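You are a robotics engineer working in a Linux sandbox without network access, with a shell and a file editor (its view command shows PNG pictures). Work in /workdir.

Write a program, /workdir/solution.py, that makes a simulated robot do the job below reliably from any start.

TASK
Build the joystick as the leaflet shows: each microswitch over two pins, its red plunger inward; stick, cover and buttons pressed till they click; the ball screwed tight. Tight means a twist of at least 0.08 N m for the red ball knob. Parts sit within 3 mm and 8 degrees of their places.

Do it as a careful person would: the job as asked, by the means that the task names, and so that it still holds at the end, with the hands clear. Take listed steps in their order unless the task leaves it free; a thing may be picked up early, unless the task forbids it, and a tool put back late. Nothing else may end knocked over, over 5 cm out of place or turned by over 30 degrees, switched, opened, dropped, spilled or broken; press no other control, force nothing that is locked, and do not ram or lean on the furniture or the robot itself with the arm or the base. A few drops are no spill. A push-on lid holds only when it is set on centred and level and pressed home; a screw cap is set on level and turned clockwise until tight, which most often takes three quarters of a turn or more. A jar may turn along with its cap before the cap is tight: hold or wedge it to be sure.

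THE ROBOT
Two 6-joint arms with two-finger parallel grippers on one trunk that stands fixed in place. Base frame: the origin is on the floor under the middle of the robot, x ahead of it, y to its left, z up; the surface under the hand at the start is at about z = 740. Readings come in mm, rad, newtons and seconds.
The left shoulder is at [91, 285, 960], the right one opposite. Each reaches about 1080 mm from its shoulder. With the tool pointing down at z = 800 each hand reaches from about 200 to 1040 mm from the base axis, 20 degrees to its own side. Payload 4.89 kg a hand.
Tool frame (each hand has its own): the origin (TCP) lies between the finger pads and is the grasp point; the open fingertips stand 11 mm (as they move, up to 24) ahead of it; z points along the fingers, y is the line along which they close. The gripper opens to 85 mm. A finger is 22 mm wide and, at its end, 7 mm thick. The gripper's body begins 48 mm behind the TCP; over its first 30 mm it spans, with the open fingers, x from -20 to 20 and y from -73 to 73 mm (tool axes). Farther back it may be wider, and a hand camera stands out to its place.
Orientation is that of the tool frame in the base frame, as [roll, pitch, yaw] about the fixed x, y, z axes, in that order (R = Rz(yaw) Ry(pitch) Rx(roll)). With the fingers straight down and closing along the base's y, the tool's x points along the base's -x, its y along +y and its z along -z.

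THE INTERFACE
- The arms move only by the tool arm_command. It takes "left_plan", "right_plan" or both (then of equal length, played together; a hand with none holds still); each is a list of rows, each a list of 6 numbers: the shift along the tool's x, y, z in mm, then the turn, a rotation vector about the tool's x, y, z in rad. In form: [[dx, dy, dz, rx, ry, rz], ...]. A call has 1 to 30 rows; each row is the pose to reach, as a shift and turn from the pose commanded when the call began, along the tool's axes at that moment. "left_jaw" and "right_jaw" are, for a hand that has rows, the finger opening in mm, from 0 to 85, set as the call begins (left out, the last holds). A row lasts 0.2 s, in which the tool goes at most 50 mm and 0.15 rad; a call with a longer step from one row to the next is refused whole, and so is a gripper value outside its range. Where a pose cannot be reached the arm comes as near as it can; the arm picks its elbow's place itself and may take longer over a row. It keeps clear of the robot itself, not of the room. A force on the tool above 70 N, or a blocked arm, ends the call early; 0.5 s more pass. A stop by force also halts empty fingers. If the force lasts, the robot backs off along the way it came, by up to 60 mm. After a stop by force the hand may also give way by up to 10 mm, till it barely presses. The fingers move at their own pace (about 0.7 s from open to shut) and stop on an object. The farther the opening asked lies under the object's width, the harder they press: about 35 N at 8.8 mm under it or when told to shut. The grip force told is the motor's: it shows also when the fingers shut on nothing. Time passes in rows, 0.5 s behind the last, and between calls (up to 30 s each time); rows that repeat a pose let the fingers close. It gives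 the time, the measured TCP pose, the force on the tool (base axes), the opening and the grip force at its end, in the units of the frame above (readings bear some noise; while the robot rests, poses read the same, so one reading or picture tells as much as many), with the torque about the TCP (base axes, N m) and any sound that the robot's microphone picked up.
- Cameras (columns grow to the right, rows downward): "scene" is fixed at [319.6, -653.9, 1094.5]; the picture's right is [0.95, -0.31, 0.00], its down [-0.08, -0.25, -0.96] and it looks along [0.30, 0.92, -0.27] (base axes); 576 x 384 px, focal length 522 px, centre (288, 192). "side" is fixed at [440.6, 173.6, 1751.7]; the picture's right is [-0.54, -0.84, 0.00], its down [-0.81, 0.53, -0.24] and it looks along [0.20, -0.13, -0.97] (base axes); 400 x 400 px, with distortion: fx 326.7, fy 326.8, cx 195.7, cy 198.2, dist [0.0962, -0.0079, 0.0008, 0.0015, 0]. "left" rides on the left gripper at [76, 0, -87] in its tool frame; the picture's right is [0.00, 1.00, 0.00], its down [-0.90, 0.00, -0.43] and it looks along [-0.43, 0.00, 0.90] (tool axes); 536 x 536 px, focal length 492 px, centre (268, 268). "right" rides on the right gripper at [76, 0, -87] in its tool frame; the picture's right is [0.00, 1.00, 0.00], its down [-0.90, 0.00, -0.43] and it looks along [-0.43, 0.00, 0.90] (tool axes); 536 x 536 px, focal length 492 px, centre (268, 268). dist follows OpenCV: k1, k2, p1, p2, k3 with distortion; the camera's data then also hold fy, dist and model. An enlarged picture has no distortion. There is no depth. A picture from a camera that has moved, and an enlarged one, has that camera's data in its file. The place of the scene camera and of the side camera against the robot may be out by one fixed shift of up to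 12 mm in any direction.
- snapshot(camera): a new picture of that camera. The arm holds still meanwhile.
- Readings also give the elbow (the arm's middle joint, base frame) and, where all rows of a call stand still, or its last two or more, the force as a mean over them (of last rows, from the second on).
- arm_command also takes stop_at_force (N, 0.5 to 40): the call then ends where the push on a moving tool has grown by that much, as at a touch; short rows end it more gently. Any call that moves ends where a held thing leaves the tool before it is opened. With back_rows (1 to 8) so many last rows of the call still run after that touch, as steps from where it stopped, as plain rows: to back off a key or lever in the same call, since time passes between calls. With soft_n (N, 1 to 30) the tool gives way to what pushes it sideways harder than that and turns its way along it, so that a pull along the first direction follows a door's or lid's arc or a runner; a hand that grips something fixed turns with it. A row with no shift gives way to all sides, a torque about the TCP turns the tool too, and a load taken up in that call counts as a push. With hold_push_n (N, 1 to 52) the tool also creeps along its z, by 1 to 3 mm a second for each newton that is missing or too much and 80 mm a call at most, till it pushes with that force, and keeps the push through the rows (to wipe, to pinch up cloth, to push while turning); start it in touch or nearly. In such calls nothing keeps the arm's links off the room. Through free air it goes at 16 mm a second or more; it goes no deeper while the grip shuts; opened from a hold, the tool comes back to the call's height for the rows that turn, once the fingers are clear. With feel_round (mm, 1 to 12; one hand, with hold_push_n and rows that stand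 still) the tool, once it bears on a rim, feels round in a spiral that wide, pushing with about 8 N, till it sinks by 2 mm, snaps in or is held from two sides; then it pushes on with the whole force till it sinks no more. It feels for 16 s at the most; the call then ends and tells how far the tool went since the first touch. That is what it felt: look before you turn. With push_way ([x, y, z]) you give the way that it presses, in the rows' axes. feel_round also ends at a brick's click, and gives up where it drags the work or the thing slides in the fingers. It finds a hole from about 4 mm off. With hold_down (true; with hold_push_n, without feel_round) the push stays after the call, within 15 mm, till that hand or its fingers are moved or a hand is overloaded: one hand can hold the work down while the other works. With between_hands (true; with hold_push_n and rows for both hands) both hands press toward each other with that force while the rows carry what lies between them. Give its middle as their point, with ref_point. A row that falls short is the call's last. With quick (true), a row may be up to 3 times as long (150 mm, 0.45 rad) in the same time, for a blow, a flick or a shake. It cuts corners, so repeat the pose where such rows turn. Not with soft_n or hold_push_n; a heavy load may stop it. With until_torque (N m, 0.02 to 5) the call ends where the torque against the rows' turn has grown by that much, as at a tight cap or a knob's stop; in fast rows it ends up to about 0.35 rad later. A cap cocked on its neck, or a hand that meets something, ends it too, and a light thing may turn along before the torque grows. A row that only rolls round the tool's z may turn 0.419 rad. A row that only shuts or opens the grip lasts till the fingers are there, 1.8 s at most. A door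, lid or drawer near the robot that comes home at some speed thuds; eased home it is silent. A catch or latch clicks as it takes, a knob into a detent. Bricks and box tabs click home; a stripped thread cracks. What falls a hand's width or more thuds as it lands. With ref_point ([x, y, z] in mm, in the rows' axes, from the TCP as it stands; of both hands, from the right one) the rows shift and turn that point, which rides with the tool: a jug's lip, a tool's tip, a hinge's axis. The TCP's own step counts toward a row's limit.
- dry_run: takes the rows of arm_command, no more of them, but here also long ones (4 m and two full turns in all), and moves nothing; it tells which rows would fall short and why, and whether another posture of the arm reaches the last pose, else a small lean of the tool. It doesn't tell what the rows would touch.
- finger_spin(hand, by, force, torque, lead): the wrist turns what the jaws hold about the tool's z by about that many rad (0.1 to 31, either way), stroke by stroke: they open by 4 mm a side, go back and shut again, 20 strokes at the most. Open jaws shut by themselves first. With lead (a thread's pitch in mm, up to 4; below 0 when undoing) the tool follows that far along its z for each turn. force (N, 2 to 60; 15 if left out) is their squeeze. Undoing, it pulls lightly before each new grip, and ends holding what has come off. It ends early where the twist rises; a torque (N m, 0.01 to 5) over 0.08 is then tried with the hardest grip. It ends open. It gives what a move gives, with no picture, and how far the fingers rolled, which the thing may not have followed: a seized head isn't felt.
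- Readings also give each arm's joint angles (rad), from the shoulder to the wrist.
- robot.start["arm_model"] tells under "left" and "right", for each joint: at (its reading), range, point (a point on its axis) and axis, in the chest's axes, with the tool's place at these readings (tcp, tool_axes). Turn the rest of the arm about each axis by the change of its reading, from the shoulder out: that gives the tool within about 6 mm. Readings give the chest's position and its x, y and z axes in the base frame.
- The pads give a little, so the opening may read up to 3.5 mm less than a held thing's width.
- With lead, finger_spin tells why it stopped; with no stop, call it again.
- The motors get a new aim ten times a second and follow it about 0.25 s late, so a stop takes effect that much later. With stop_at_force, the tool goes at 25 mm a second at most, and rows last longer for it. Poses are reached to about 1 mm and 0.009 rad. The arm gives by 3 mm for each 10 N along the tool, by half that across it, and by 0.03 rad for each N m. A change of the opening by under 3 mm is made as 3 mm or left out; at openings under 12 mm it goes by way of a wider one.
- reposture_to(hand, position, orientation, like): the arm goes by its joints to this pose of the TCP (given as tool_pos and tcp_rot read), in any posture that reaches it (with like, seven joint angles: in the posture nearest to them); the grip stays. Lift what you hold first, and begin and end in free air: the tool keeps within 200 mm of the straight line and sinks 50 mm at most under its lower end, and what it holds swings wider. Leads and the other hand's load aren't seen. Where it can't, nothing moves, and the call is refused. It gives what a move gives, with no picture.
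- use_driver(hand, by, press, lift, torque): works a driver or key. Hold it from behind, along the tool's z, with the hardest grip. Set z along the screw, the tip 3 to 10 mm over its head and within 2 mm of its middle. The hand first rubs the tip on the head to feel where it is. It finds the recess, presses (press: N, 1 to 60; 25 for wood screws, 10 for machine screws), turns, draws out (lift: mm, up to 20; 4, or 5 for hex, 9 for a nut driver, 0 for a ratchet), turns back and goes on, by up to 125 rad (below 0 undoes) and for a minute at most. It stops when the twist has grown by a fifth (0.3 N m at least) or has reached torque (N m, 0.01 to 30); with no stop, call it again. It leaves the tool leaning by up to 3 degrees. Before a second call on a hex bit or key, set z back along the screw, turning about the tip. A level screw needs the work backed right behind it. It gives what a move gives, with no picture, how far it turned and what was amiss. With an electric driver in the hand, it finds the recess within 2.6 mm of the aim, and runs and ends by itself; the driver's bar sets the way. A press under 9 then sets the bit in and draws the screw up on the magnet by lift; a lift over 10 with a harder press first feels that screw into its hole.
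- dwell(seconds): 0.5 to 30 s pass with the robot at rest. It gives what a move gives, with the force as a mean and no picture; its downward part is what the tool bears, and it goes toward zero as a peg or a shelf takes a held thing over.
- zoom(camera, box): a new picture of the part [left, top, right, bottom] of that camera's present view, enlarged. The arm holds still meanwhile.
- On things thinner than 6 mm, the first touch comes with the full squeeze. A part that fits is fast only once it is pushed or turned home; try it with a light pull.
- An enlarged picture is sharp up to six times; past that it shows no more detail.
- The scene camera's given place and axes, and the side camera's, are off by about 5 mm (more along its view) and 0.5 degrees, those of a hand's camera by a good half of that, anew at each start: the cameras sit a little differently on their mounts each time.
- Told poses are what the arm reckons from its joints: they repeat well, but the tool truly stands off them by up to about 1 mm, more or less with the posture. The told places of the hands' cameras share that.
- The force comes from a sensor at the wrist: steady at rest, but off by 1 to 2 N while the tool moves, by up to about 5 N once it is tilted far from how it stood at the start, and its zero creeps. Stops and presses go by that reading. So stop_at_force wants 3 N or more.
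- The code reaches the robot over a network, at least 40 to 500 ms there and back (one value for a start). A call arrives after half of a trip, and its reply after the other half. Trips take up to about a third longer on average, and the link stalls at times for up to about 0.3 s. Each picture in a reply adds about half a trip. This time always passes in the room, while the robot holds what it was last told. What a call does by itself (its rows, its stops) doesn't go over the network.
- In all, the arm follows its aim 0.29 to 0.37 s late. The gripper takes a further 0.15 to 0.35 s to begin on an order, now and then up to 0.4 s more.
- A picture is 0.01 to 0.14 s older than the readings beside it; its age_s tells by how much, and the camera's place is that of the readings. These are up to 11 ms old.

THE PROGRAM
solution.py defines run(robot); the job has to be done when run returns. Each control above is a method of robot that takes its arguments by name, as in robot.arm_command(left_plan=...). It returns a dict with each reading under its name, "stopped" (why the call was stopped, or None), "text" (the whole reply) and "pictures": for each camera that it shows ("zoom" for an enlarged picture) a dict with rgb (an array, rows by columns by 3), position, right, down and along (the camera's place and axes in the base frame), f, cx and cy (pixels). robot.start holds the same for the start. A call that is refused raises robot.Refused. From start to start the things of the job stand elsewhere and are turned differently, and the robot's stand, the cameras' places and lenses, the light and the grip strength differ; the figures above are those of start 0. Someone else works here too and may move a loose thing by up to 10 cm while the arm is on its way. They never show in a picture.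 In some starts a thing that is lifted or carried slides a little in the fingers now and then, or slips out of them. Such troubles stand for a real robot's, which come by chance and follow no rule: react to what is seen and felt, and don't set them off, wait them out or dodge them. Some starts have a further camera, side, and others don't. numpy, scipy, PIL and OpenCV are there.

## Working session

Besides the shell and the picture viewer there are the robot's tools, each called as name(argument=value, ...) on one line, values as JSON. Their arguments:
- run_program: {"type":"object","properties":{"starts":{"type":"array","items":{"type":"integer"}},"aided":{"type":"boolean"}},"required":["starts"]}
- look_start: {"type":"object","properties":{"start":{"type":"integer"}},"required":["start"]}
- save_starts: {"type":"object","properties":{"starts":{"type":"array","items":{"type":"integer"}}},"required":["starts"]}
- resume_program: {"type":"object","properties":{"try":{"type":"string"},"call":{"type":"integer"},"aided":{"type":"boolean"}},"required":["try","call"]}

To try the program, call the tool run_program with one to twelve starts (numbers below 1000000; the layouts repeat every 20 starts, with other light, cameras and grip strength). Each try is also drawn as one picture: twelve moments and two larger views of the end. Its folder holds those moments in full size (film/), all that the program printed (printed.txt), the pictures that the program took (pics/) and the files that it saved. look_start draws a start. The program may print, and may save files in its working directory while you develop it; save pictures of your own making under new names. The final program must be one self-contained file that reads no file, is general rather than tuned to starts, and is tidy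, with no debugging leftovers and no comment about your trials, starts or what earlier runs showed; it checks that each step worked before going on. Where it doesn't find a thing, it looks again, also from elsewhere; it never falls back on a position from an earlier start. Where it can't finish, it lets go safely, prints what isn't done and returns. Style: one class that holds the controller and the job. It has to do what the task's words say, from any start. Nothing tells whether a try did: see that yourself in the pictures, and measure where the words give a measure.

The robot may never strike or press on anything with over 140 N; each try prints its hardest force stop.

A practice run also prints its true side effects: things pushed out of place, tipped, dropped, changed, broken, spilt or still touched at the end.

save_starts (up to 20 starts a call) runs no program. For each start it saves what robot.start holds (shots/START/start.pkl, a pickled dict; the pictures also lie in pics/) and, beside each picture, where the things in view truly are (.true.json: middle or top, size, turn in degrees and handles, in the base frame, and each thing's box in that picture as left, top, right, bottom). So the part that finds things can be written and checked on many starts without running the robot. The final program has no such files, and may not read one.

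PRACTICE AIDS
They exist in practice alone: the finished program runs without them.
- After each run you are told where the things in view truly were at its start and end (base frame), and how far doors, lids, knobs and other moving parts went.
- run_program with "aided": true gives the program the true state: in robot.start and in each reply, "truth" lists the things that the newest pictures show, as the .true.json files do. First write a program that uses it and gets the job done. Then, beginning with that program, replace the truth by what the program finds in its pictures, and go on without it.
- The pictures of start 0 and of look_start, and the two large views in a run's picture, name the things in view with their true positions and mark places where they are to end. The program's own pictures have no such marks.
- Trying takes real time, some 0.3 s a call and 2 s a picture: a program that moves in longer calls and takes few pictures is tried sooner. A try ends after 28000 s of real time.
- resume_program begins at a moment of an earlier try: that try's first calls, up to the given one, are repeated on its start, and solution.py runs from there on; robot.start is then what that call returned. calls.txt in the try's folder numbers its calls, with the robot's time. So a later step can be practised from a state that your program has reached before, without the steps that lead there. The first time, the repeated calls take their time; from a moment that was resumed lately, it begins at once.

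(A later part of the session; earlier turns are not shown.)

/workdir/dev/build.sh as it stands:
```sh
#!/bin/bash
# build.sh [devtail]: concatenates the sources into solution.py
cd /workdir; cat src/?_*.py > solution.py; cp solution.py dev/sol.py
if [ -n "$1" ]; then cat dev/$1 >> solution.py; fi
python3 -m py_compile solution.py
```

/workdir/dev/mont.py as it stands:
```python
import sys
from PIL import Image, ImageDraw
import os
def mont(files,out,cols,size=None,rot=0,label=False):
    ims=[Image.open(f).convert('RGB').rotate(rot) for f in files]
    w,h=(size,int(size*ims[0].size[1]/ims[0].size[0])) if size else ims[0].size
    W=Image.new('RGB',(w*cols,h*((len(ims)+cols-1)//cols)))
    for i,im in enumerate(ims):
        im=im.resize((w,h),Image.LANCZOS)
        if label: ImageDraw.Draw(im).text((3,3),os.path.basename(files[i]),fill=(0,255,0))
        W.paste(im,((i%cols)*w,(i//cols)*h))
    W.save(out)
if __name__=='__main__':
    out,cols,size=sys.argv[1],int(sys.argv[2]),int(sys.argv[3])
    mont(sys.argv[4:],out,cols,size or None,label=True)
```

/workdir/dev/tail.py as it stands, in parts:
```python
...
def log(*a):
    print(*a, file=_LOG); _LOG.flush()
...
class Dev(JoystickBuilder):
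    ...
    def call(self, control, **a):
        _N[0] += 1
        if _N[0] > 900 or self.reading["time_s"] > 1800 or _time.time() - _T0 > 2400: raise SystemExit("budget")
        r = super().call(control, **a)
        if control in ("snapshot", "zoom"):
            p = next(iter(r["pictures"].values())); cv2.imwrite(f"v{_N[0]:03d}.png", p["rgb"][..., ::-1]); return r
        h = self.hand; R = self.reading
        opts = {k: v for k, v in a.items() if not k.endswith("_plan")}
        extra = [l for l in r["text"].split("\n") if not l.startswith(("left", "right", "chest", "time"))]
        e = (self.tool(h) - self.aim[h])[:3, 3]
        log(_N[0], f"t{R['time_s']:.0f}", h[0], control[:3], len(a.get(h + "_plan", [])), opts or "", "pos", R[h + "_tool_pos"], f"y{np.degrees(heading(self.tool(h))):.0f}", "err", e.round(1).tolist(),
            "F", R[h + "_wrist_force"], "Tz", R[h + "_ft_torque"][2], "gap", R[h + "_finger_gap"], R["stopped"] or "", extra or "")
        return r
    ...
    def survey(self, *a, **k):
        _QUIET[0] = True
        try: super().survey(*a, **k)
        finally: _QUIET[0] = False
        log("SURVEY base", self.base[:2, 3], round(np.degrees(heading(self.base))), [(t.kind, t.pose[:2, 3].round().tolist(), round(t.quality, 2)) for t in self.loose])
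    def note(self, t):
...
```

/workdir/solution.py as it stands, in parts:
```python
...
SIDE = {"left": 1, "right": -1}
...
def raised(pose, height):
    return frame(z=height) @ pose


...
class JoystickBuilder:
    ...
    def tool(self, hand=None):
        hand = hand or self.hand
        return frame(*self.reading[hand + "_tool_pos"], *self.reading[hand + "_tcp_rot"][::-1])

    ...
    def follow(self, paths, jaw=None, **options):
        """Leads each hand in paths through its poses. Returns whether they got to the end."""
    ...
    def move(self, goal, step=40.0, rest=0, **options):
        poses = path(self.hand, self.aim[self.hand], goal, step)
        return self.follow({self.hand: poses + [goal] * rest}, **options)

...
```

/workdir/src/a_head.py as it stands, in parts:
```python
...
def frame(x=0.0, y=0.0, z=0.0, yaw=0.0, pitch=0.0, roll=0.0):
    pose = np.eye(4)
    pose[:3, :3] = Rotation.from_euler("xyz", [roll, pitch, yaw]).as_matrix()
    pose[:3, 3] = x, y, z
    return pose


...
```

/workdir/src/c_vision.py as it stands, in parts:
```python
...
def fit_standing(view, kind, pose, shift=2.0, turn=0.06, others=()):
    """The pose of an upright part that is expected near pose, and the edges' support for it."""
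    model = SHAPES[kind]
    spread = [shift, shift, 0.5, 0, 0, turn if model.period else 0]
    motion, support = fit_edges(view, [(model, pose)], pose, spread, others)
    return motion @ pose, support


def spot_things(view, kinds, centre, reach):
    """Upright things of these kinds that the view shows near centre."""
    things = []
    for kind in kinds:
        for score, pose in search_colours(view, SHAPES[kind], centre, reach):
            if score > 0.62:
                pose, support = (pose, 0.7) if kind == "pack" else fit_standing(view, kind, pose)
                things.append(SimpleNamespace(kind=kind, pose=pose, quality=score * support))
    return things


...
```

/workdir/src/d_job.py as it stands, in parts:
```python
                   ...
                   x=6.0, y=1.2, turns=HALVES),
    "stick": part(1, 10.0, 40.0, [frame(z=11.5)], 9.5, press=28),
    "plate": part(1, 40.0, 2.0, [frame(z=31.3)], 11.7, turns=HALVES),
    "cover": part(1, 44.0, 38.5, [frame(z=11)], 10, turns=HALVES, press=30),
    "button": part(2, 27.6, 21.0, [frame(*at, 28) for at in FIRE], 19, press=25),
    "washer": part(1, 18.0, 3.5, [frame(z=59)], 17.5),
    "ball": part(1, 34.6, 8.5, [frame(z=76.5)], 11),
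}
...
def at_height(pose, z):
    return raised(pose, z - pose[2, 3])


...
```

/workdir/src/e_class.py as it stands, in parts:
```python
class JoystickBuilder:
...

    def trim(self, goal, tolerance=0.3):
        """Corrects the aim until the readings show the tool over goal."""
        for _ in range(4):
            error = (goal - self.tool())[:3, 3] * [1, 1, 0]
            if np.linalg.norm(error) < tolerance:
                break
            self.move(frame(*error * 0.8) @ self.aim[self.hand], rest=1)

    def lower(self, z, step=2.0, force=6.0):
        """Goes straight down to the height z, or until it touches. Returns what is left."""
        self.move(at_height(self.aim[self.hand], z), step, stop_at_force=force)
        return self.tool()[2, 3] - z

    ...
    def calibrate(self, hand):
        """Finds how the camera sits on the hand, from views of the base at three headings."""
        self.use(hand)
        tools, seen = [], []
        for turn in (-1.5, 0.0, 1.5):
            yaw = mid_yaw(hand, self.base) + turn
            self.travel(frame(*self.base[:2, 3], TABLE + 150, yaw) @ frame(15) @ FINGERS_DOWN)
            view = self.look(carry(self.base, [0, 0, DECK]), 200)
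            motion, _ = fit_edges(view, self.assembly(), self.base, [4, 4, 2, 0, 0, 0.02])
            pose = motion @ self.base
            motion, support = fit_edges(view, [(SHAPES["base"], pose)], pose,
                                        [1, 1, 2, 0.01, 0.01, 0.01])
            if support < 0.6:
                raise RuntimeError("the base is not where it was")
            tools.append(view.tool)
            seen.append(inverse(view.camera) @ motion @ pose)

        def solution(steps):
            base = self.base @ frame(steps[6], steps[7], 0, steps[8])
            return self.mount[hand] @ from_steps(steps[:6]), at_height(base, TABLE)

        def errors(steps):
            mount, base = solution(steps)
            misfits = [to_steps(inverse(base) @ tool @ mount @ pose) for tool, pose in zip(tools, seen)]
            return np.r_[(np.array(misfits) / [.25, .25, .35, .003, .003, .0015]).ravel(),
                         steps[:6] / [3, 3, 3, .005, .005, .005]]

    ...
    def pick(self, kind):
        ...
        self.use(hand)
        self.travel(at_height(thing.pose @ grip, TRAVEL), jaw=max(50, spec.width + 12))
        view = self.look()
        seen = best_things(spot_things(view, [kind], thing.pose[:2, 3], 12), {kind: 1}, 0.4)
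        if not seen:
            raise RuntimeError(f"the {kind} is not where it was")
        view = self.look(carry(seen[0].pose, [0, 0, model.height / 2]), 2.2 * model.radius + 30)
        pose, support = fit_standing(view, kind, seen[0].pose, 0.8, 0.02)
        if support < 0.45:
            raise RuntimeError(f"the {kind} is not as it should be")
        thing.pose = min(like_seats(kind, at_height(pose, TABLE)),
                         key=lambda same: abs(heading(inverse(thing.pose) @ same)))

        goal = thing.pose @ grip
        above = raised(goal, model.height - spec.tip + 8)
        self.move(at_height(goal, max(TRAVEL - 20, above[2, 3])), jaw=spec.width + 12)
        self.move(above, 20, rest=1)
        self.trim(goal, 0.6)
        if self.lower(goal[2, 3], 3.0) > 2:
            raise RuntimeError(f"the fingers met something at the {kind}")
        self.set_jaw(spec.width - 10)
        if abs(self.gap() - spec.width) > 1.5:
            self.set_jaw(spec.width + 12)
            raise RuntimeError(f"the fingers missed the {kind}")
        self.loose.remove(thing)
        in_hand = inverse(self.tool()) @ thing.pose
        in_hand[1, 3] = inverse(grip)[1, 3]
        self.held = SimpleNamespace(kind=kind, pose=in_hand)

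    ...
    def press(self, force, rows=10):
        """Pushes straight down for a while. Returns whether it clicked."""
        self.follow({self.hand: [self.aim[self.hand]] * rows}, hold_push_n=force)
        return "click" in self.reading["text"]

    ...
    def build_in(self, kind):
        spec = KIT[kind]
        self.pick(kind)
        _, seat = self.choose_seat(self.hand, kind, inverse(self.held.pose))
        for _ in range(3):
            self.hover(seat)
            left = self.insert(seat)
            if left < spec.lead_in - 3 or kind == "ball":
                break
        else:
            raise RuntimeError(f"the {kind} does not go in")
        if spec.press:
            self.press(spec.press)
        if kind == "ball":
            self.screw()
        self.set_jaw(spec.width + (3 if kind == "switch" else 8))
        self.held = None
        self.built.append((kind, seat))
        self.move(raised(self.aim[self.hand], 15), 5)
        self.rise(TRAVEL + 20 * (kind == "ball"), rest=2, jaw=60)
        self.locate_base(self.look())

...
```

```bash
cd /workdir; sed -i 's/        self.loose.remove(thing)/        self.loose = [other for other in self.loose if other is not thing]/' src/e_class.py; cut -c1-220 runs/006_start10/log.txt | head -60; grep -E "SURVEY|calib|!!" runs/006_start{0,5}/log.txt | cut -c1-600
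```

```text
1 t2 r arm 7 {'left_jaw': 85.0, 'right_jaw': 85.0} pos [576.3, -198.9, 1147.9] y0 err [0.2, -0.6, -0.1] F [0.3, -0.3, -0.8] Tz -0.01 gap 85.1  
SURVEY base [614.56  13.23] -91 [('washer', [430.0, 56.0], np.float32(1.0)), ('plate', [678.0, -237.0], np.float32(1.0)), ('holder', [616.0, -116.0], np.float32(1.0)), ('ball', [539.0, -268.0], np.float32(0.99)), ('cover
-- calibrate ['left'] wall 25
4 t19 r arm 11  pos [449.8, -480.6, 1000.2] y0 err [-0.2, -0.6, 0.2] F [-0.2, 0.2, 0.0] Tz -0.01 gap 85.1  
5 t24 l arm 18  pos [609.9, -1.0, 889.9] y-111 err [0.7, -0.2, -0.1] F [0.6, -0.2, 0.5] Tz 0.01 gap 85.1  
   fit 6 base 1  [2.01 1.29 -0.86 | -0.000 0.000 -0.003] sup 0.93
   fit 6 base 1  [-0.02 -0.02 0.01 | -0.001 0.001 -0.000] sup 0.93
7 t28 l arm 13  pos [628.8, 6.9, 889.6] y-25 err [0.7, 0.0, -0.4] F [0.4, -0.4, 0.5] Tz 0.0 gap 85.1  
   fit 8 base 1  [-0.75 2.26 -1.06 | -0.000 0.000 -0.001] sup 0.82
   fit 8 base 1  [-0.02 -0.05 0.10 | -0.003 0.002 0.000] sup 0.81
9 t31 l arm 13  pos [621.8, 26.3, 889.9] y61 err [-0.1, -0.0, -0.1] F [0.0, -0.3, -0.3] Tz 0.02 gap 85.1  
   fit 10 base 1  [-2.07 -0.25 -0.96 | -0.000 -0.000 -0.001] sup 0.83
   fit 10 base 1  [0.00 -0.03 0.07 | -0.002 -0.001 -0.000] sup 0.83
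   calib [-1.4323, -1.261, -1.803, -0.0018, -0.0004, 0.0001, 0.0153, 0.3116, -0.0017] max 0.79
-- calibrate ['right'] wall 41
11 t36 l arm 15  pos [449.9, 479.4, 1000.0] y0 err [-0.1, -0.6, 0.0] F [-0.2, -0.4, -0.2] Tz 0.01 gap 85.1  
12 t40 r arm 16  pos [621.9, 0.3, 889.8] y-59 err [-0.7, -0.1, -0.2] F [-0.5, -0.5, 0.0] Tz 0.01 gap 85.1  
   fit 13 base 1  [1.94 0.41 0.83 | 0.000 0.000 0.005] sup 0.83
   fit 13 base 1  [-0.04 0.01 0.05 | 0.000 0.003 0.000] sup 0.84
14 t44 r arm 13  pos [627.8, 19.9, 890.4] y27 err [-0.4, -0.1, 0.4] F [-0.3, 0.1, 0.2] Tz -0.01 gap 85.1  
   fit 15 base 1  [-0.64 3.70 1.01 | -0.000 0.000 0.006] sup 0.81
   fit 15 base 1  [-0.03 -0.06 0.06 | -0.003 0.002 0.000] sup 0.82
16 t47 r arm 13  pos [609.0, 27.2, 890.2] y113 err [-0.0, 0.2, 0.2] F [-0.3, -0.3, 0.2] Tz 0.0 gap 85.1  
   fit 17 base 1  [-4.66 0.80 0.74 | -0.000 0.000 0.007] sup 0.94
   fit 17 base 1  [-0.00 -0.00 -0.00 | -0.000 0.000 0.000] sup 0.93
   calib [2.1444, -3.076, -0.4237, -0.0009, -0.0012, -0.001, -1.2607, 0.3816, 0.0066] max 1.16
-- pick ['switch'] wall 55
18 t52 r arm 15 {'right_jaw': 50.0} pos [460.9, -44.0, 869.6] y15 err [-0.2, -0.1, -0.4] F [0.1, -0.2, 0.3] Tz 0.0 gap 50.4  
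   fit 19 switch 1  [-0.47 -0.36 0.21 | 0.000 -0.000 0.129] sup 1.00
   fit 20 switch 1  [0.15 0.05 0.23 | 0.000 -0.000 0.002] sup 1.00
21 t54 r arm 1 {'right_jaw': 30.4} pos [457.8, -43.0, 850.1] y15 err [0.4, -0.5, 0.1] F [-0.3, 0.1, 0.3] Tz 0.01 gap 30.4  
22 t56 r arm 5  pos [457.2, -42.8, 783.1] y15 err [-0.2, -0.3, 0.2] F [-0.6, 0.2, 0.2] Tz 0.0 gap 30.4  
23 t58 r arm 5 {'stop_at_force': 6.0} pos [457.4, -42.8, 768.8] y15 err [0.0, -0.3, 0.2] F [-0.2, -0.2, 0.4] Tz 0.0 gap 30.4  
24 t59 r arm 1 {'right_jaw': 8.399999999999999} pos [457.3, -42.8, 768.7] y15 err [-0.1, -0.3, 0.1] F [-0.2, -0.2, 0.6] Tz 0.01 gap 18.4  
Traceback (most recent call last):
  File "solution.py", line 1098, in run
    try: b.build()
         ~~~~~~~^^
  File "solution.py", line 1024, in build
    self.build_in(kind)
    ~~~~~~~~~~~~~^^^^^^
  File "solution.py", line 990, in build_in
    self.pick(kind)
    ~~~~~~~~~^^^^^^
  File "solution.py", line 1090, in g
    r = f(self, *a, **k)
  File "solution.py", line 908, in pick
    self.loose.remove(thing)
    ~~~~~~~~~~~~~~~~~^^^^^^^
ValueError: The truth value of an array with more than one element is ambiguous. Use a.any() or a.all()

runs/006_start0/log.txt:SURVEY base [645.38 112.61] -102 [('washer', [498.0, -3.0], np.float32(1.0)), ('holder', [662.0, -17.0], np.float32(1.0)), ('ball', [641.0, -127.0], np.float32(1.0)), ('cover', [590.0, 326.0], np.float32(0.97)), ('switch', [524.0, 145.0], np.float32(0.97)), ('switch', [555.0, -7.0], np.float32(0.92)), ('plate', [762.0, 64.0], np.float32(0.91)), ('switch', [549.0, -108.0], np.float32(0.9)), ('stick', [774.0, -144.0], np.float32(0.89)), ('switch', [788.0, -30.0], np.float32(0.82)), ('button', [766.0, 314.0], np.float32(0.68)), ('pack', [624.0, -246.0], np.float32(0.67)), 
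runs/006_start0/log.txt:-- calibrate ['left'] wall 91
runs/006_start0/log.txt:   calib [0.987, -3.5415, 0.6743, -0.0029, 0.0024, 0.0009, -0.8932, -3.2787, -0.0002] max 1.25
runs/006_start0/log.txt:-- calibrate ['right'] wall 106
runs/006_start0/log.txt:   calib [0.9484, -0.2259, 2.8192, -0.0032, 0.0002, -0.0001, 0.6683, 0.1873, -0.0072] max 0.94
runs/006_start5/log.txt:SURVEY base [653.    65.21] -86 [('washer', [601.0, -209.0], np.float32(1.0)), ('holder', [660.0, -60.0], np.float32(1.0)), ('ball', [783.0, 14.0], np.float32(1.0)), ('switch', [509.0, -234.0], np.float32(0.97)), ('switch', [658.0, -131.0], np.float32(0.96)), ('stick', [513.0, -2.0], np.float32(0.93)), ('switch', [790.0, -58.0], np.float32(0.89)), ('plate', [784.0, 223.0], np.float32(0.84)), ('switch', [557.0, -132.0], np.float32(0.83)), ('button', [769.0, 114.0], np.float32(0.79)), ('button', [484.0, 79.0], np.float32(0.73)), ('pack', [620.0, -292.0], np.float32(0.68))
runs/006_start5/log.txt:-- calibrate ['left'] wall 62
runs/006_start5/log.txt:   calib [0.0893, -1.5374, 8.8528, -0.0023, -0.0018, -0.0009, 0.2174, -1.3771, 0.0133] max 2.95
runs/006_start5/log.txt:-- calibrate ['right'] wall 82
runs/006_start5/log.txt:   calib [-2.8835, 0.7114, 3.6405, -0.0053, -0.0017, -0.0003, -0.3108, -0.3078, -0.0087] max 1.21
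```

```bash
cd /workdir; sed -i 's/self.base, \[4, 4, 2, 0, 0, 0.02\])/self.base, [4, 4, 4, 0, 0, 0.02])/; s/steps\[:6\] \/ \[3, 3, 3, .005, .005, .005\]/steps[:6] \/ [3, 3, 7, .005, .005, .005]/' src/e_class.py; sed -i 's/round(t.quality, 2))/round(float(t.quality), 2))/' dev/tail.py; dev/build.sh tail.py
```

```text
(no output)
```

run_program(starts=[10,5], aided=true)

```text
start 10: the program ran to its end; ended at 240 s after 147 calls; force stops 0; side effects: js stick is still touched; picture: runs/007_start10/film.png
truly, at the start (base frame, mm): joystick base middle [617.0, 14.0, 761.0], turned -90.0 degrees; microswitch middle [488.0, -137.0, 745.0], turned -145.0 degrees; microswitch middle [462.0, -210.0, 745.0], turned 118.0 degrees; microswitch middle [467.0, -40.0, 745.0], turned -165.0 degrees; microswitch middle [431.0, 117.0, 745.0], turned -143.0 degrees; yellow gate plate middle [676.0, -235.0, 744.0], turned 84.0 degrees; white dust washer middle [430.0, 56.0, 746.0], turned 180.0 degrees; steel stick middle [587.0, -261.0, 778.0], turned 18.0 degrees; joystick cover middle [548.0, 206.0, 764.0], turned -91.0 degrees; red fire button middle [649.0, 282.0, 755.0], turned 45.0 degrees; red fire button middle [676.0, 122.0, 755.0], turned 61.0 degrees; red ball knob middle [536.0, -266.0, 758.0], turned -88.0 degrees; pink stick holder middle [613.0, -114.0, 747.0], turned -90.0 degrees; black memory pack middle [575.0, -345.0, 753.0], turned -4.0 degrees; white mailer left inner wall middle [545.0, -441.0, 741.0], turned to 0.0 degrees (shut 90.0, open 0.0); joystick leaflet middle [888.0, -37.0, 873.0], turned -85.0 degrees
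truly, at the end (base frame, mm): joystick base middle [617.0, 14.0, 761.0], turned -90.0 degrees; microswitch middle [595.0, 24.0, 766.0], turned -90.0 degrees; microswitch middle [605.0, -6.0, 766.0], turned 1.0 degrees; microswitch middle [624.0, 34.0, 766.0], turned 178.0 degrees; microswitch middle [635.0, 5.0, 766.0], turned 90.0 degrees; yellow gate plate middle [676.0, -235.0, 744.0], turned 84.0 degrees; white dust washer middle [430.0, 56.0, 746.0], turned 180.0 degrees; steel stick middle [615.0, 14.0, 797.0], turned 0.0 degrees; joystick cover middle [548.0, 206.0, 764.0], turned -91.0 degrees; red fire button middle [649.0, 282.0, 755.0], turned 45.0 degrees; red fire button middle [676.0, 122.0, 755.0], turned 61.0 degrees; red ball knob middle [536.0, -266.0, 758.0], turned -88.0 degrees; pink stick holder middle [613.0, -114.0, 747.0], turned -90.0 degrees; joystick leaflet middle [888.0, -37.0, 873.0], turned -85.0 degrees; black memory pack middle [575.0, -345.0, 753.0], turned -4.0 degrees
truly, parts that move: white mailer left inner wall turns from 90 (shut) to 0 (open) degrees: 0 at the start, 0 to 0 on the way, 0 at the end; white mailer left front ear turns from 90 (shut) to 0 (open) degrees: -0 at the start, -0 to -0 on the way, -0 at the end; white mailer left wall top turns from 90 (shut) to 0 (open) degrees: 0 at the start, 0 to 0 on the way, 0 at the end; white mailer left outer wall turns from 90 (shut) to 0 (open) degrees: -0 at the start, -0 to -0 on the way, -0 at the end
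147 the stick does not go in
built 4 calls 147 t 239.4 wall 280

start 5: the program ran to its end; ended at 233 s after 143 calls; force stops 0; side effects: js stick is still touched; picture: runs/007_start5/film.png
truly, at the start (base frame, mm): joystick base middle [653.0, 65.0, 761.0], turned -85.0 degrees; microswitch middle [513.0, -239.0, 745.0], turned 136.0 degrees; microswitch middle [792.0, -57.0, 745.0], turned -63.0 degrees; microswitch middle [557.0, -135.0, 745.0], turned -18.0 degrees; microswitch middle [660.0, -131.0, 745.0], turned -54.0 degrees; yellow gate plate middle [780.0, 221.0, 744.0], turned -95.0 degrees; white dust washer middle [605.0, -212.0, 746.0], turned 130.0 degrees; steel stick middle [515.0, -6.0, 778.0], turned -24.0 degrees; joystick cover middle [602.0, 248.0, 764.0], turned 108.0 degrees; red fire button middle [484.0, 79.0, 755.0], turned 32.0 degrees; red fire button middle [768.0, 113.0, 755.0], turned -63.0 degrees; red ball knob middle [780.0, 16.0, 758.0], turned -138.0 degrees; black memory pack middle [625.0, -295.0, 753.0], turned -4.0 degrees; white mailer left inner wall middle [595.0, -391.0, 741.0], turned to 0.0 degrees (shut 90.0, open 0.0); white mailer left wall top middle [595.0, -420.0, 741.0], turned to 0.0 degrees (shut 90.0, open 0.0); white mailer left back ear middle [677.0, -455.0, 741.0], turned to 0.0 degrees (shut 90.0, open 0.0)
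truly, at the end (base frame, mm): joystick base middle [653.0, 65.0, 761.0], turned -85.0 degrees; microswitch middle [659.0, 86.0, 766.0], turned -174.0 degrees; microswitch middle [631.0, 73.0, 766.0], turned -85.0 degrees; microswitch middle [644.0, 44.0, 766.0], turned 4.0 degrees; microswitch middle [672.0, 57.0, 766.0], turned 95.0 degrees; yellow gate plate middle [780.0, 221.0, 744.0], turned -95.0 degrees; white dust washer middle [605.0, -212.0, 746.0], turned 130.0 degrees; steel stick middle [653.0, 68.0, 801.0], turned 45.0 degrees; joystick cover middle [602.0, 248.0, 764.0], turned 108.0 degrees; red fire button middle [484.0, 79.0, 755.0], turned 32.0 degrees; red fire button middle [768.0, 113.0, 755.0], turned -63.0 degrees; red ball knob middle [780.0, 16.0, 758.0], turned -138.0 degrees; pink stick holder middle [663.0, -64.0, 747.0], turned -90.0 degrees; joystick leaflet middle [949.0, 99.0, 873.0], turned -91.0 degrees; black memory pack middle [625.0, -295.0, 753.0], turned -4.0 degrees
truly, parts that move: white mailer left inner wall turns from 90 (shut) to 0 (open) degrees: 0 at the start, 0 to 0 on the way, 0 at the end; white mailer left wall top turns from 90 (shut) to 0 (open) degrees: 0 at the start, 0 to 0 on the way, 0 at the end; white mailer left back ear turns from 90 (shut) to 0 (open) degrees: 0 at the start, 0 to 0 on the way, 0 at the end; white mailer left front ear turns from 90 (shut) to 0 (open) degrees: -0 at the start, -0 to -0 on the way, -0 at the end; white mailer front wall turns from 90 (shut) to 0 (open) degrees: 0 at the start, 0 to 0 on the way, 0 at the end; white mailer left outer wall turns from 90 (shut) to 0 (open) degrees: -0 at the start, -0 to -0 on the way, -0 at the end
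143 the stick does not go in
built 4 calls 143 t 232.9 wall 286
```

```bash
cd /workdir; cat > dev/lg.sh <<'E'
#!/bin/bash
# lg.sh run start from-pattern [n]
sed -e "s/{'stop_at_force': /{sf /; s/'//g; s/_jaw: /J/g; s/, / /g; s/ pos / /" /workdir/runs/$1_start$2/log.txt | awk "/$3/{f=1} f" | head -${4:-60} | cut -c1-${5:-230}
E
chmod +x dev/lg.sh; dev/lg.sh 007 10 "-- hover" 24; echo ...; dev/lg.sh 007 10 "pick .stick" 60; grep -h "> insert" runs/007_start*/log.txt | tr '\n' ' '
```

```text
-- hover [] wall 78
28 t72 r arm 3  [457.1 -43.2 821.7] y15 err [-0.2 -0.5 0.2] F [-0.2 0.1 -0.2] Tz -0.01 gap 18.4  
29 t74 r arm 7  [615.1 33.8 821.5] y-1 err [-0.0 -0.3 -0.0] F [-0.8 -0.1 -0.1] Tz 0.0 gap 18.4  
   fit 30 switch 1 held [-0.39 -0.04 0.20 | 0.002 -0.001 0.003] sup 1.00
   fit 31 switch 1 held [0.21 -0.03 -0.30 | 0.005 0.000 0.001] sup 1.00
   fit 30 base 1  [-0.16 0.02 0.11 | -0.000 0.000 -0.000] sup 0.81
-- insert [] wall 83
32 t76 r arm 2  [615.1 33.5 821.5] y-0 err [0.1 -0.7 -0.0] F [-0.9 -0.2 -0.1] Tz -0.01 gap 18.4  
33 t78 r arm 4  [614.9 33.3 800.3] y-0 err [-0.1 -0.9 0.3] F [-0.4 -0.3 0.3] Tz 0.0 gap 18.4  
34 t79 r arm 2  [614.6 34.5 800.4] y-0 err [-0.4 -0.4 0.4] F [-0.3 -0.2 0.0] Tz 0.01 gap 18.4  
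35 t80 r arm 2  [615.6 34.6 800.2] y-0 err [0.3 -0.0 0.2] F [-0.3 -0.2 0.0] Tz 0.01 gap 18.4  
36 t82 r arm 2  [615.2 33.7 800.2] y-0 err [0.3 -0.6 0.2] F [-0.4 0.2 0.4] Tz 0.01 gap 18.4  
37 t83 r arm 2  [614.7 34.7 800.2] y-0 err [0.0 0.0 0.2] F [-0.3 0.0 0.4] Tz 0.01 gap 18.4  
38 t85 r arm 8 {sf 6.0} [614.5 34.1 789.5] y-0 err [-0.2 -0.6 1.0] F [-0.5 -0.2 2.9] Tz 0.0 gap 18.4  
   -> insert -0.0
39 t87 r arm 1 {rightJ21.4} [614.7 34.2 788.4] y-0 err [0.0 -0.5 -0.1] F [-0.7 -0.4 0.6] Tz 0.01 gap 21.7  
40 t88 r arm 4  [614.5 34.2 803.7] y-0 err [-0.2 -0.5 0.2] F [-0.6 -0.2 0.1] Tz -0.01 gap 21.7  
41 t90 r arm 4 {rightJ60.0} [614.5 34.3 869.8] y-0 err [-0.2 -0.4 -0.2] F [-0.5 0.0 -0.3] Tz -0.03 gap 60.8  
   fit 42 base 2  [0.08 -0.20 -0.18 | -0.000 -0.000 0.001] sup 0.81
-- pick [switch] wall 99
43 t93 r arm 8 {rightJ50.0} [483.1 -146.1 870.1] y36 err [0.1 -0.9 0.1] F [-0.6 0.1 -0.3] Tz 0.0 gap 50.7  
   fit 44 switch 1  [0.34 -1.14 -0.04 | 0.000 -0.000 -0.012] sup 1.00
   fit 45 switch 1  [0.25 0.08 0.54 | 0.000 -0.000 -0.001] sup 1.00
46 t95 r arm 1 {rightJ30.4} [479.9 -143.5 850.6] y36 err [-0.0 -0.8 0.6] F [-0.6 0.0 0.5] Tz 0.01 gap 30.4  
...
-- pick [stick] wall 209
113 t195 l arm 15  [449.6 479.5 999.5] y0 err [-0.4 -0.5 -0.5] F [-0.3 -0.7 0.1] Tz -0.01 gap 60.4  
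114 t198 r arm 10 {rightJ50.0} [589.3 -262.8 869.5] y15 err [-0.1 -0.1 -0.5] F [-0.6 -0.1 0.0] Tz 0.01 gap 49.6  
   fit 115 stick 1  [-1.59 1.24 0.18 | 0.000 -0.000 -0.266] sup 0.97
   fit 116 stick 1  [0.05 0.06 -0.15 | 0.000 -0.000 -0.003] sup 0.98
117 t200 r arm 1 {rightJ22.0} [586.7 -261.4 850.0] y17 err [0.3 -1.0 0.0] F [-0.5 0.1 0.4] Tz 0.01 gap 21.7  
118 t201 r arm 2  [586.7 -261.4 848.0] y17 err [0.3 -1.0 0.3] F [-0.6 0.0 0.3] Tz 0.02 gap 21.7  
119 t202 r arm 2  [586.2 -260.5 848.0] y17 err [0.0 -0.9 0.3] F [-0.3 -0.1 0.2] Tz 0.01 gap 21.7  
120 t206 r arm 15 {sf 6.0} [586.2 -260.4 804.3] y17 err [0.0 -0.8 -0.4] F [-0.4 0.0 0.3] Tz 0.0 gap 21.7  
121 t208 r arm 1 {rightJ0.0} [586.3 -260.4 804.4] y17 err [0.1 -0.8 -0.3] F [-0.4 -0.2 0.6] Tz 0.01 gap 10.1  
-- hover [] wall 224
122 t209 r arm 3  [586.1 -260.4 857.8] y17 err [-0.1 -0.8 0.1] F [-0.7 0.2 -0.6] Tz 0.0 gap 10.1  
123 t212 r arm 9  [613.9 12.7 857.4] y-1 err [-0.4 -0.5 -0.3] F [-0.3 -0.5 -0.3] Tz 0.01 gap 10.1  
   fit 124 stick 1 held [0.02 -0.08 -0.13 | 0.002 -0.002 0.003] sup 1.00
   fit 125 stick 1 held [0.16 0.02 -0.25 | -0.000 -0.002 -0.002] sup 0.95
   fit 124 base 5  [-0.64 0.02 -0.17 | 0.000 0.000 0.005] sup 0.77
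-- insert [] wall 232
126 t214 r arm 2  [614.7 12.9 857.0] y-1 err [0.1 -1.0 -0.7] F [-0.3 -0.1 -0.2] Tz 0.0 gap 10.1  
127 t216 r arm 5  [615.1 13.3 827.8] y-1 err [0.5 -0.6 0.2] F [-0.5 -0.2 -0.1] Tz 0.01 gap 10.1  
128 t217 r arm 2  [614.5 14.3 827.4] y-1 err [0.3 -0.1 -0.2] F [-0.1 0.0 -0.2] Tz 0.0 gap 10.1  
129 t218 r arm 2  [614.5 14.2 827.5] y-1 err [0.3 0.1 -0.1] F [-0.3 -0.3 -0.2] Tz 0.01 gap 10.1  
130 t219 r arm 2  [614.9 13.0 827.3] y-1 err [0.6 -0.9 -0.3] F [-0.4 -0.1 -0.1] Tz 0.02 gap 10.1  
131 t220 r arm 2  [614.5 14.3 827.4] y-1 err [0.4 -0.3 -0.2] F [-0.4 -0.2 -0.2] Tz 0.02 gap 10.1  
132 t222 r arm 9 {sf 6.0} [614.8 13.8 823.8] y-1 err [0.7 -0.8 9.2] F [-0.3 -0.3 1.4] Tz 0.01 gap 10.1 stopped in row 6 (right hand): the force on the tool changed by as much as was asked; the commanded pose now lies on the rows l
   -> insert 8.19
-- hover [] wall 248
133 t224 r arm 2  [613.9 13.9 856.7] y-1 err [-0.9 0.1 -0.4] F [-0.3 0.0 -0.8] Tz -0.02 gap 10.1  
134 t225 r arm 3  [614.0 14.0 856.6] y-1 err [-0.6 0.1 -0.5] F [-0.1 0.2 -0.7] Tz -0.03 gap 10.1  
   fit 135 stick 1 held [-0.02 0.01 0.06 | -0.003 -0.000 -0.001] sup 0.95
   fit 136 stick 1 held [0.02 0.01 -0.05 | 0.000 0.001 -0.001] sup 0.91
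   fit 135 base 5  [-0.16 0.26 -0.18 | 0.000 -0.000 0.000] sup 0.79
-- insert [] wall 254
137 t227 r arm 2  [613.9 14.0 856.6] y-1 err [-0.9 -0.1 -0.5] F [-0.1 -0.2 -0.7] Tz -0.03 gap 10.1  
138 t228 r arm 4  [614.2 14.1 827.3] y-1 err [-0.6 -0.0 -0.1] F [-0.4 0.1 0.0] Tz 0.0 gap 10.1  
139 t230 r arm 2  [615.0 14.3 827.3] y-1 err [-0.4 0.2 -0.1] F [-0.3 -0.1 -0.1] Tz 0.0 gap 10.1  
140 t232 r arm 9 {sf 6.0} [614.9 14.2 823.9] y-1 err [-0.5 0.1 9.5] F [-0.4 -0.6 0.8] Tz 0.02 gap 10.1 stopped in row 6 (right hand): the force on the tool changed by as much as was asked; the commanded pose now lies on the rows l
   -> insert 8.46
-- hover [] wall 264
141 t233 r arm 2  [614.7 14.3 856.8] y-1 err [-0.2 0.1 -0.1] F [-0.4 0.0 -0.4] Tz -0.01 gap 10.1  
142 t234 r arm 3  [614.7 14.3 856.7] y-1 err [-0.1 0.2 -0.2] F [-0.4 -0.1 -1.0] Tz -0.01 gap 10.1  
   fit 143 stick 1 held [-0.10 -0.01 0.15 | 0.000 0.001 0.002] sup 0.93
   fit 144 stick 1 held [0.16 0.01 -0.24 | -0.000 -0.002 -0.001] sup 0.95
   fit 143 base 5  [-0.08 -0.09 -0.00 | 0.000 0.000 -0.000] sup 0.80
-- insert [] wall 271
145 t236 r arm 2  [614.7 14.3 856.7] y-1 err [-0.1 0.1 -0.2] F [-0.3 -0.1 -0.8] Tz -0.01 gap 10.1  
146 t238 r arm 4  [614.8 14.1 827.2] y-1 err [-0.0 -0.1 -0.2] F [-0.3 -0.2 0.0] Tz 0.0 gap 10.1  
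147 t239 r arm 9 {sf 6.0} [615.1 14.3 823.8] y-1 err [0.3 0.1 9.4] F [0.1 -0.7 0.8] Tz 0.01 gap 10.1 stopped in row 6 (right hand): the force on the tool changed by as much as was asked; the commanded pose now lies on the rows lin
   -> insert 8.45
!! the stick does not go in
   -> insert -0.0    -> insert 0.2    -> insert 0.09    -> insert -0.17    -> insert 8.19    -> insert 8.46    -> insert 8.45    -> insert 0.12    -> insert 0.61    -> insert -0.31    -> insert 0.2    -> insert 12.21    -> insert 12.65    -> insert 12.84 
```

```bash
cd /workdir; grep -m1 "^132" runs/007_start10/log.txt | cut -c150-; dev/lg.sh 007 5 "pick .stick" 22 150; python3 dev/mont.py /tmp/m.png 3 536 runs/007_start10/v030.png runs/007_start10/v031.png runs/007_start10/v112.png runs/007_start10/v124.png runs/007_start10/v125.png $(ls runs/007_start5/v*.png | tail -1)
```

```text
t hand): the force on the tool changed by as much as was asked; the commanded pose now lies on the row's line, as far along as the tool got ["stopped in row 6 (right hand): the force on the tool changed by as much as was asked; the commanded pose now lies on the row's line, as far along as the tool got"]
-- pick [stick] wall 219
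111 t194 r arm 12 {rightJ50.0} [513.2 -2.6 869.7] y20 err [0.0 -0.1 -0.3] F [0.1 -0.2 0.2] Tz 0.01 gap 50.8  
   fit 112 stick 1  [0.95 -0.09 -0.01 | 0.000 0.000 0.032] sup 0.56
   fit 113 stick 1  [-0.27 0.10 0.43 | 0.000 0.000 -0.001] sup 0.49
114 t197 r arm 5 {rightJ22.0} [514.7 -6.5 849.9] y-19 err [-0.1 -0.3 -0.1] F [0.1 0.3 0.4] Tz 0.02 gap 21.5  
115 t198 r arm 2  [514.9 -6.5 847.1] y-19 err [0.1 -0.3 -0.6] F [0.6 0.4 0.9] Tz 0.02 gap 21.5  
116 t202 r arm 15 {sf 6.0} [515.3 -6.4 804.0] y-19 err [0.5 -0.2 -0.7] F [-0.2 0.1 0.6] Tz 0.02 gap 21.5  
117 t203 r arm 1 {rightJ0.0} [515.2 -6.4 804.0] y-19 err [0.4 -0.2 -0.7] F [-0.2 0.0 1.0] Tz 0.02 gap 10.0  
-- hover [] wall 231
118 t204 r arm 3  [515.0 -6.5 857.3] y-19 err [0.2 -0.3 -0.1] F [0.0 0.1 -0.7] Tz 0.0 gap 10.0  
119 t207 r arm 11  [651.1 64.8 856.9] y49 err [-0.2 -0.4 -0.5] F [-0.6 0.3 0.2] Tz 0.01 gap 10.0  
   fit 120 stick 1 held [1.07 -0.21 -0.28 | 0.009 0.032 -0.028] sup 0.51
   fit 121 stick 1 held [0.40 0.08 -0.46 | -0.003 -0.002 0.001] sup 0.43
   fit 120 base 5  [-0.17 0.03 -0.22 | -0.000 0.000 -0.001] sup 0.80
-- insert [] wall 239
122 t209 r arm 2  [652.0 65.4 856.9] y48 err [0.1 -0.6 -0.5] F [-0.2 -0.3 -0.2] Tz 0.02 gap 10.0  
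123 t211 r arm 5  [652.1 65.7 827.1] y48 err [0.2 -0.3 0.1] F [-0.6 -0.1 1.2] Tz 0.02 gap 10.0  
124 t212 r arm 2  [652.1 65.7 827.1] y48 err [0.3 -0.6 0.1] F [-0.3 0.1 0.9] Tz 0.02 gap 10.0  
125 t213 r arm 2  [651.2 66.4 827.1] y48 err [-0.4 -0.1 0.1] F [-0.1 -0.1 0.4] Tz 0.02 gap 10.0  
126 t214 r arm 2  [652.2 65.9 827.3] y48 err [0.0 -0.3 0.3] F [-0.2 0.4 0.3] Tz 0.02 gap 10.0  
127 t216 r arm 2  [652.2 65.9 827.3] y48 err [0.2 -0.4 0.3] F [-0.3 0.2 0.3] Tz 0.02 gap 10.0  
128 t217 r arm 9 {sf 6.0} [652.2 65.9 827.2] y48 err [0.2 -0.4 13.2] F [0.0 0.3 1.0] Tz 0.02 gap 10.0 stopped in row 4 (right hand): the force on the 
```

View /tmp/m.png

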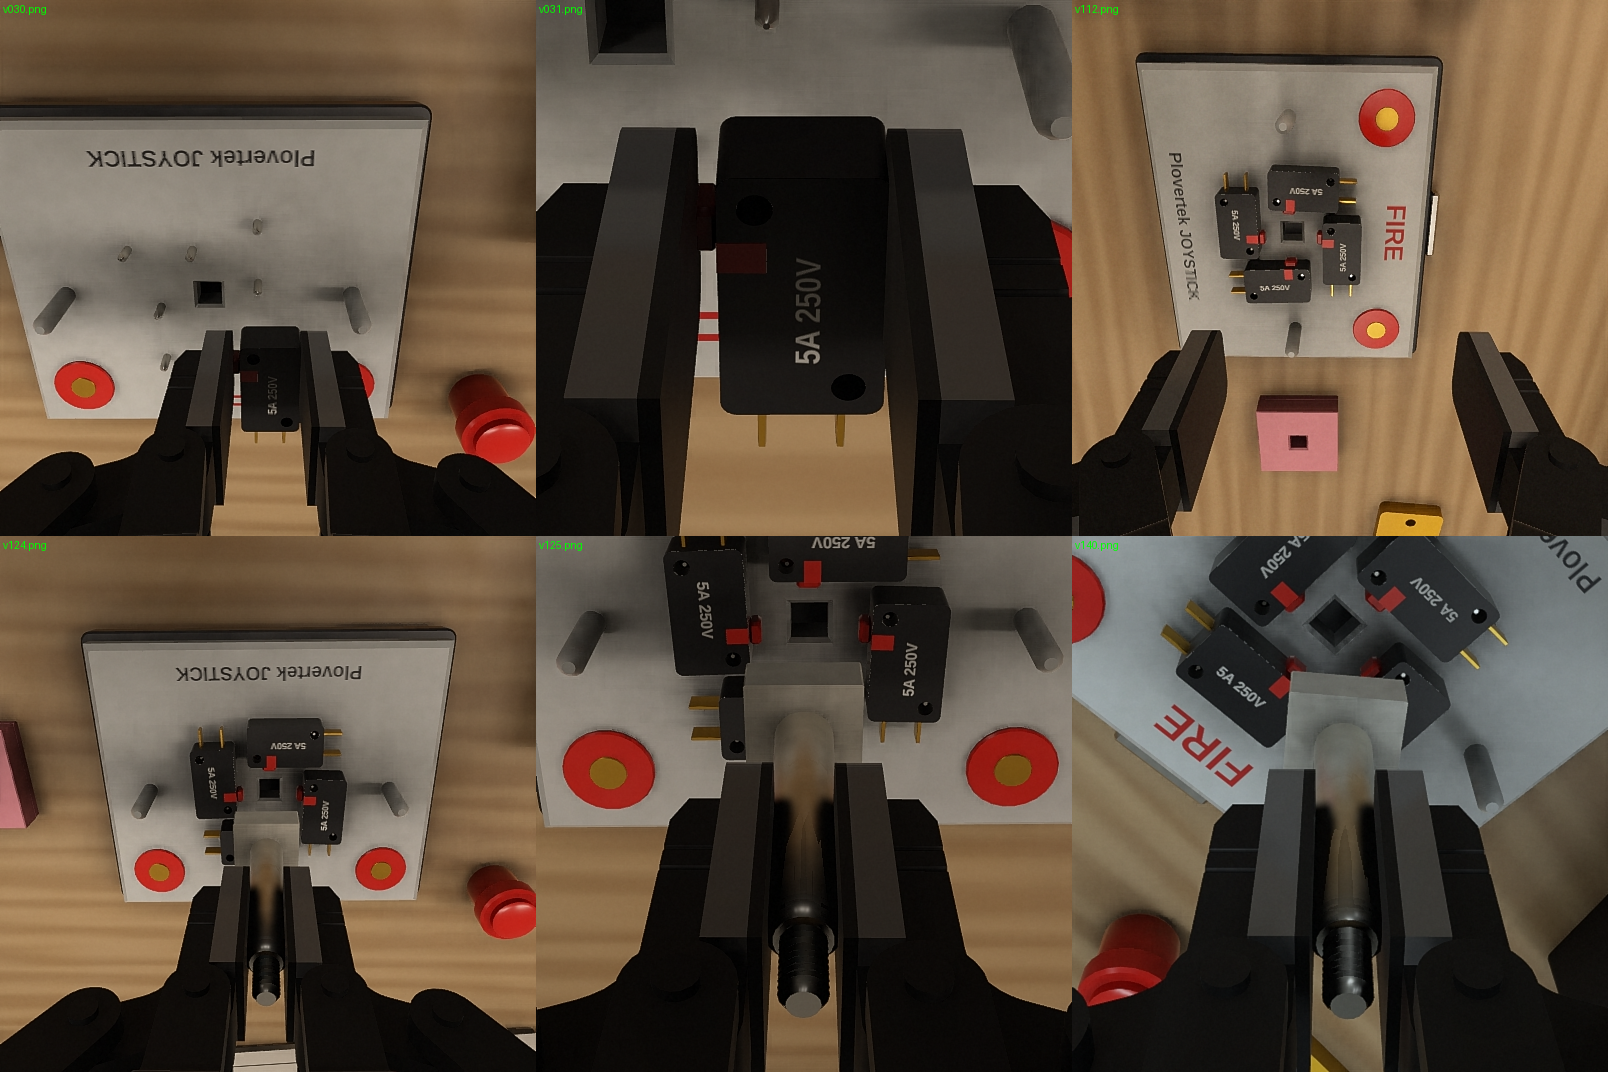

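```bash
cd /workdir; cat > dev/p1.py <<'E'
def run(robot):
    b = Dev.__new__(Dev); b.robot=robot; b.reading=dict(robot.start); b.aim={h:b.tool(h) for h in SIDE}; b.hand="right"
    for f in (4,8,12,16,20,26,32):
        b.follow({b.hand:[b.aim[b.hand]]*8},hold_push_n=f)
    b.call("dwell",seconds=1)
    b.move(raised(b.aim[b.hand],3),1,stop_at_force=4)
    b.call("snapshot",camera="right")
E
dev/build.sh tail.py; cat dev/p1.py >> solution.py; tail -3 runs/007_start10/calls.txt | cut -c1-200
```

```text
145 236.0 s arm_command
146 237.6 s arm_command
147 239.4 s arm_command
```

resume_program(try="007_start10", call=147, aided=true)

```text
start 10: the program ran to its end; ended at 260 s after 10 calls; force stops 0; side effects: js stick is still touched; picture: runs/008_start10/film.png
truly, at the start (base frame, mm): joystick base middle [617.0, 14.0, 761.0], turned -90.0 degrees; microswitch middle [488.0, -137.0, 745.0], turned -145.0 degrees; microswitch middle [462.0, -210.0, 745.0], turned 118.0 degrees; microswitch middle [467.0, -40.0, 745.0], turned -165.0 degrees; microswitch middle [431.0, 117.0, 745.0], turned -143.0 degrees; yellow gate plate middle [676.0, -235.0, 744.0], turned 84.0 degrees; white dust washer middle [430.0, 56.0, 746.0], turned 180.0 degrees; steel stick middle [587.0, -261.0, 778.0], turned 18.0 degrees; joystick cover middle [548.0, 206.0, 764.0], turned -91.0 degrees; red fire button middle [649.0, 282.0, 755.0], turned 45.0 degrees; red fire button middle [676.0, 122.0, 755.0], turned 61.0 degrees; red ball knob middle [536.0, -266.0, 758.0], turned -88.0 degrees; pink stick holder middle [613.0, -114.0, 747.0], turned -90.0 degrees; black memory pack middle [575.0, -345.0, 753.0], turned -4.0 degrees; white mailer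 left inner wall middle [545.0, -441.0, 741.0], turned to 0.0 degrees (shut 90.0, open 0.0); joystick leaflet middle [888.0, -37.0, 873.0], turned -85.0 degrees
truly, at the end (base frame, mm): joystick base middle [617.0, 14.0, 761.0], turned -90.0 degrees; microswitch middle [595.0, 24.0, 766.0], turned -90.0 degrees; microswitch middle [605.0, -5.0, 766.0], turned 1.0 degrees; microswitch middle [625.0, 34.0, 766.0], turned 178.0 degrees; microswitch middle [635.0, 5.0, 766.0], turned 90.0 degrees; yellow gate plate middle [676.0, -235.0, 744.0], turned 84.0 degrees; white dust washer middle [430.0, 56.0, 746.0], turned 180.0 degrees; steel stick middle [615.0, 14.0, 791.0], turned 0.0 degrees; joystick cover middle [548.0, 206.0, 764.0], turned -91.0 degrees; red fire button middle [649.0, 282.0, 755.0], turned 45.0 degrees; red fire button middle [676.0, 122.0, 755.0], turned 61.0 degrees; red ball knob middle [536.0, -266.0, 758.0], turned -88.0 degrees; pink stick holder middle [613.0, -114.0, 747.0], turned -90.0 degrees; joystick leaflet middle [888.0, -37.0, 873.0], turned -85.0 degrees; black memory pack middle [575.0, -345.0, 753.0], turned -4.0 degrees
truly, parts that move: white mailer left inner wall turns from 90 (shut) to 0 (open) degrees: 0 at the start, 0 to 0 on the way, 0 at the end; white mailer left front ear turns from 90 (shut) to 0 (open) degrees: -0 at the start, -0 to -0 on the way, -0 at the end; white mailer left wall top turns from 90 (shut) to 0 (open) degrees: 0 at the start, 0 to 0 on the way, 0 at the end; white mailer left outer wall turns from 90 (shut) to 0 (open) degrees: -0 at the start, -0 to -0 on the way, -0 at the end
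```

```bash
cd /workdir; cat runs/008*/log.txt | cut -c1-420
```

```text
1 t242 r arm 8 {'hold_push_n': 4} pos [614.9, 14.6, 824.0] y-1 err [-0.1, 0.3, 0.0] F [0.5, -2.6, 3.1] Tz 0.01 gap 10.1  
2 t244 r arm 8 {'hold_push_n': 8} pos [614.9, 14.4, 823.2] y-1 err [0.0, -0.2, -0.8] F [1.0, -2.7, 8.2] Tz 0.0 gap 10.1  
3 t247 r arm 8 {'hold_push_n': 12} pos [614.9, 14.1, 821.8] y-1 err [0.0, -0.3, -1.4] F [-0.1, -1.4, 10.7] Tz -0.01 gap 10.1  
4 t249 r arm 8 {'hold_push_n': 16} pos [615.2, 14.4, 817.5] y-1 err [0.3, 0.3, -4.3] F [-2.0, -2.3, 9.9] Tz 0.01 gap 10.1  ['heard: snap']
5 t252 r arm 8 {'hold_push_n': 20} pos [615.3, 14.5, 817.4] y-1 err [0.1, 0.1, -0.1] F [-4.2, -3.4, 19.4] Tz 0.0 gap 10.1  
6 t254 r arm 8 {'hold_push_n': 26} pos [615.1, 14.5, 817.4] y-1 err [-0.2, 0.0, 0.0] F [-3.5, -3.7, 25.7] Tz 0.0 gap 10.1  
7 t256 r arm 8 {'hold_push_n': 32} pos [615.6, 14.4, 812.4] y-1 err [0.5, -0.1, -5.0] F [-3.4, -5.8, 29.0] Tz 0.01 gap 10.1  
8 t258 r dwe 0 {'seconds': 1} pos [615.7, 14.5, 812.4] y-1 err [0.1, 0.1, 0.0] F [-3.2, -5.4, 28.8] Tz 0.01 gap 10.1  
9 t260 r arm 4 {'stop_at_force': 4} pos [615.7, 14.4, 812.4] y-1 err [0.1, 0.0, -3.0] F [-2.6, -2.8, 23.2] Tz 0.01 gap 10.1  
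```

```bash
cd /workdir; python3 - <<'E'
def sub(p,*pairs):
    s=open(p).read()
    for a,b in zip(pairs[::2],pairs[1::2]):
        assert s.count(a)==1,(a,s.count(a)); s=s.replace(a,b)
    open(p,'w').write(s)
import inspect
open('dev/ed.py','w').write('''def sub(p,*pairs):
    p='/workdir/'+p; s=open(p).read()
    for a,b in zip(pairs[::2],pairs[1::2]):
        assert s.count(a)==1,(a,s.count(a)); s=s.replace(a,b)
    open(p,'w').write(s)
''')
sub('src/c_vision.py','''                pose, support = (pose, 0.7) if kind == "pack" else fit_standing(view, kind, pose)
''','''                support = 0.7
                if kind != "pack":
                    turn = 0.4 if kind == "stick" else 0.08
                    pose, support = fit_standing(view, kind, pose, 2.0, turn)
''')
sub('src/d_job.py','[frame(z=11.5)], 9.5, press=28','[frame(z=13.5)], 7.5, press=20','[frame(z=76.5)], 11','[frame(z=78.5)], 11','[frame(z=59)], 17.5','[frame(z=59)], 19.5','press=30','press=20','press=25','press=20')
sub('src/e_class.py','''tolerance=0.3):''','tolerance=0.45):','''        for _ in range(4):
            error''','''        for _ in range(3):
            error''',
'''        self.move(at_height(self.aim[self.hand], z), step, stop_at_force=force)
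''','''        start = self.aim[self.hand]
        if not self.move(at_height(start, z), step, stop_at_force=force):
            self.aim[self.hand] = at_height(start, self.tool()[2, 3])
''',
'''        return "click" in self.reading["text"]''','''        return any(sound in self.reading["text"] for sound in ("snap", "click"))''',
'''            if left < spec.lead_in - 3 or kind == "ball":
                break
''','''            if spec.press and left < spec.lead_in + 1:
                if any(self.press(spec.press + more) for more in (0, 7, 14)):
                    self.move(raised(self.aim[self.hand], 0.5), 1)
                    break
            elif left < 3 or kind == "ball":
                break
''','''        if spec.press:
            self.press(spec.press)
''','','if support < 0.45:','if support < 0.6:')
E
sed -i 's/extra = \[l for l in r\["text"\].split("\\n") if not l.startswith(("left", "right", "chest", "time"))\]/extra = [l for l in r["text"].split("\\n") if not l.startswith(("left", "right", "chest", "time")) and l != R["stopped"]]/; s/R\["stopped"\] or "", extra/(R["stopped"] or "").replace("the force on the tool changed by as much as was asked; the commanded pose now lies on the row'"'"'s line, as far along as the tool got", "TOUCH"), extra/' dev/tail.py; dev/build.sh tail.py
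```

```text
(no output)
```

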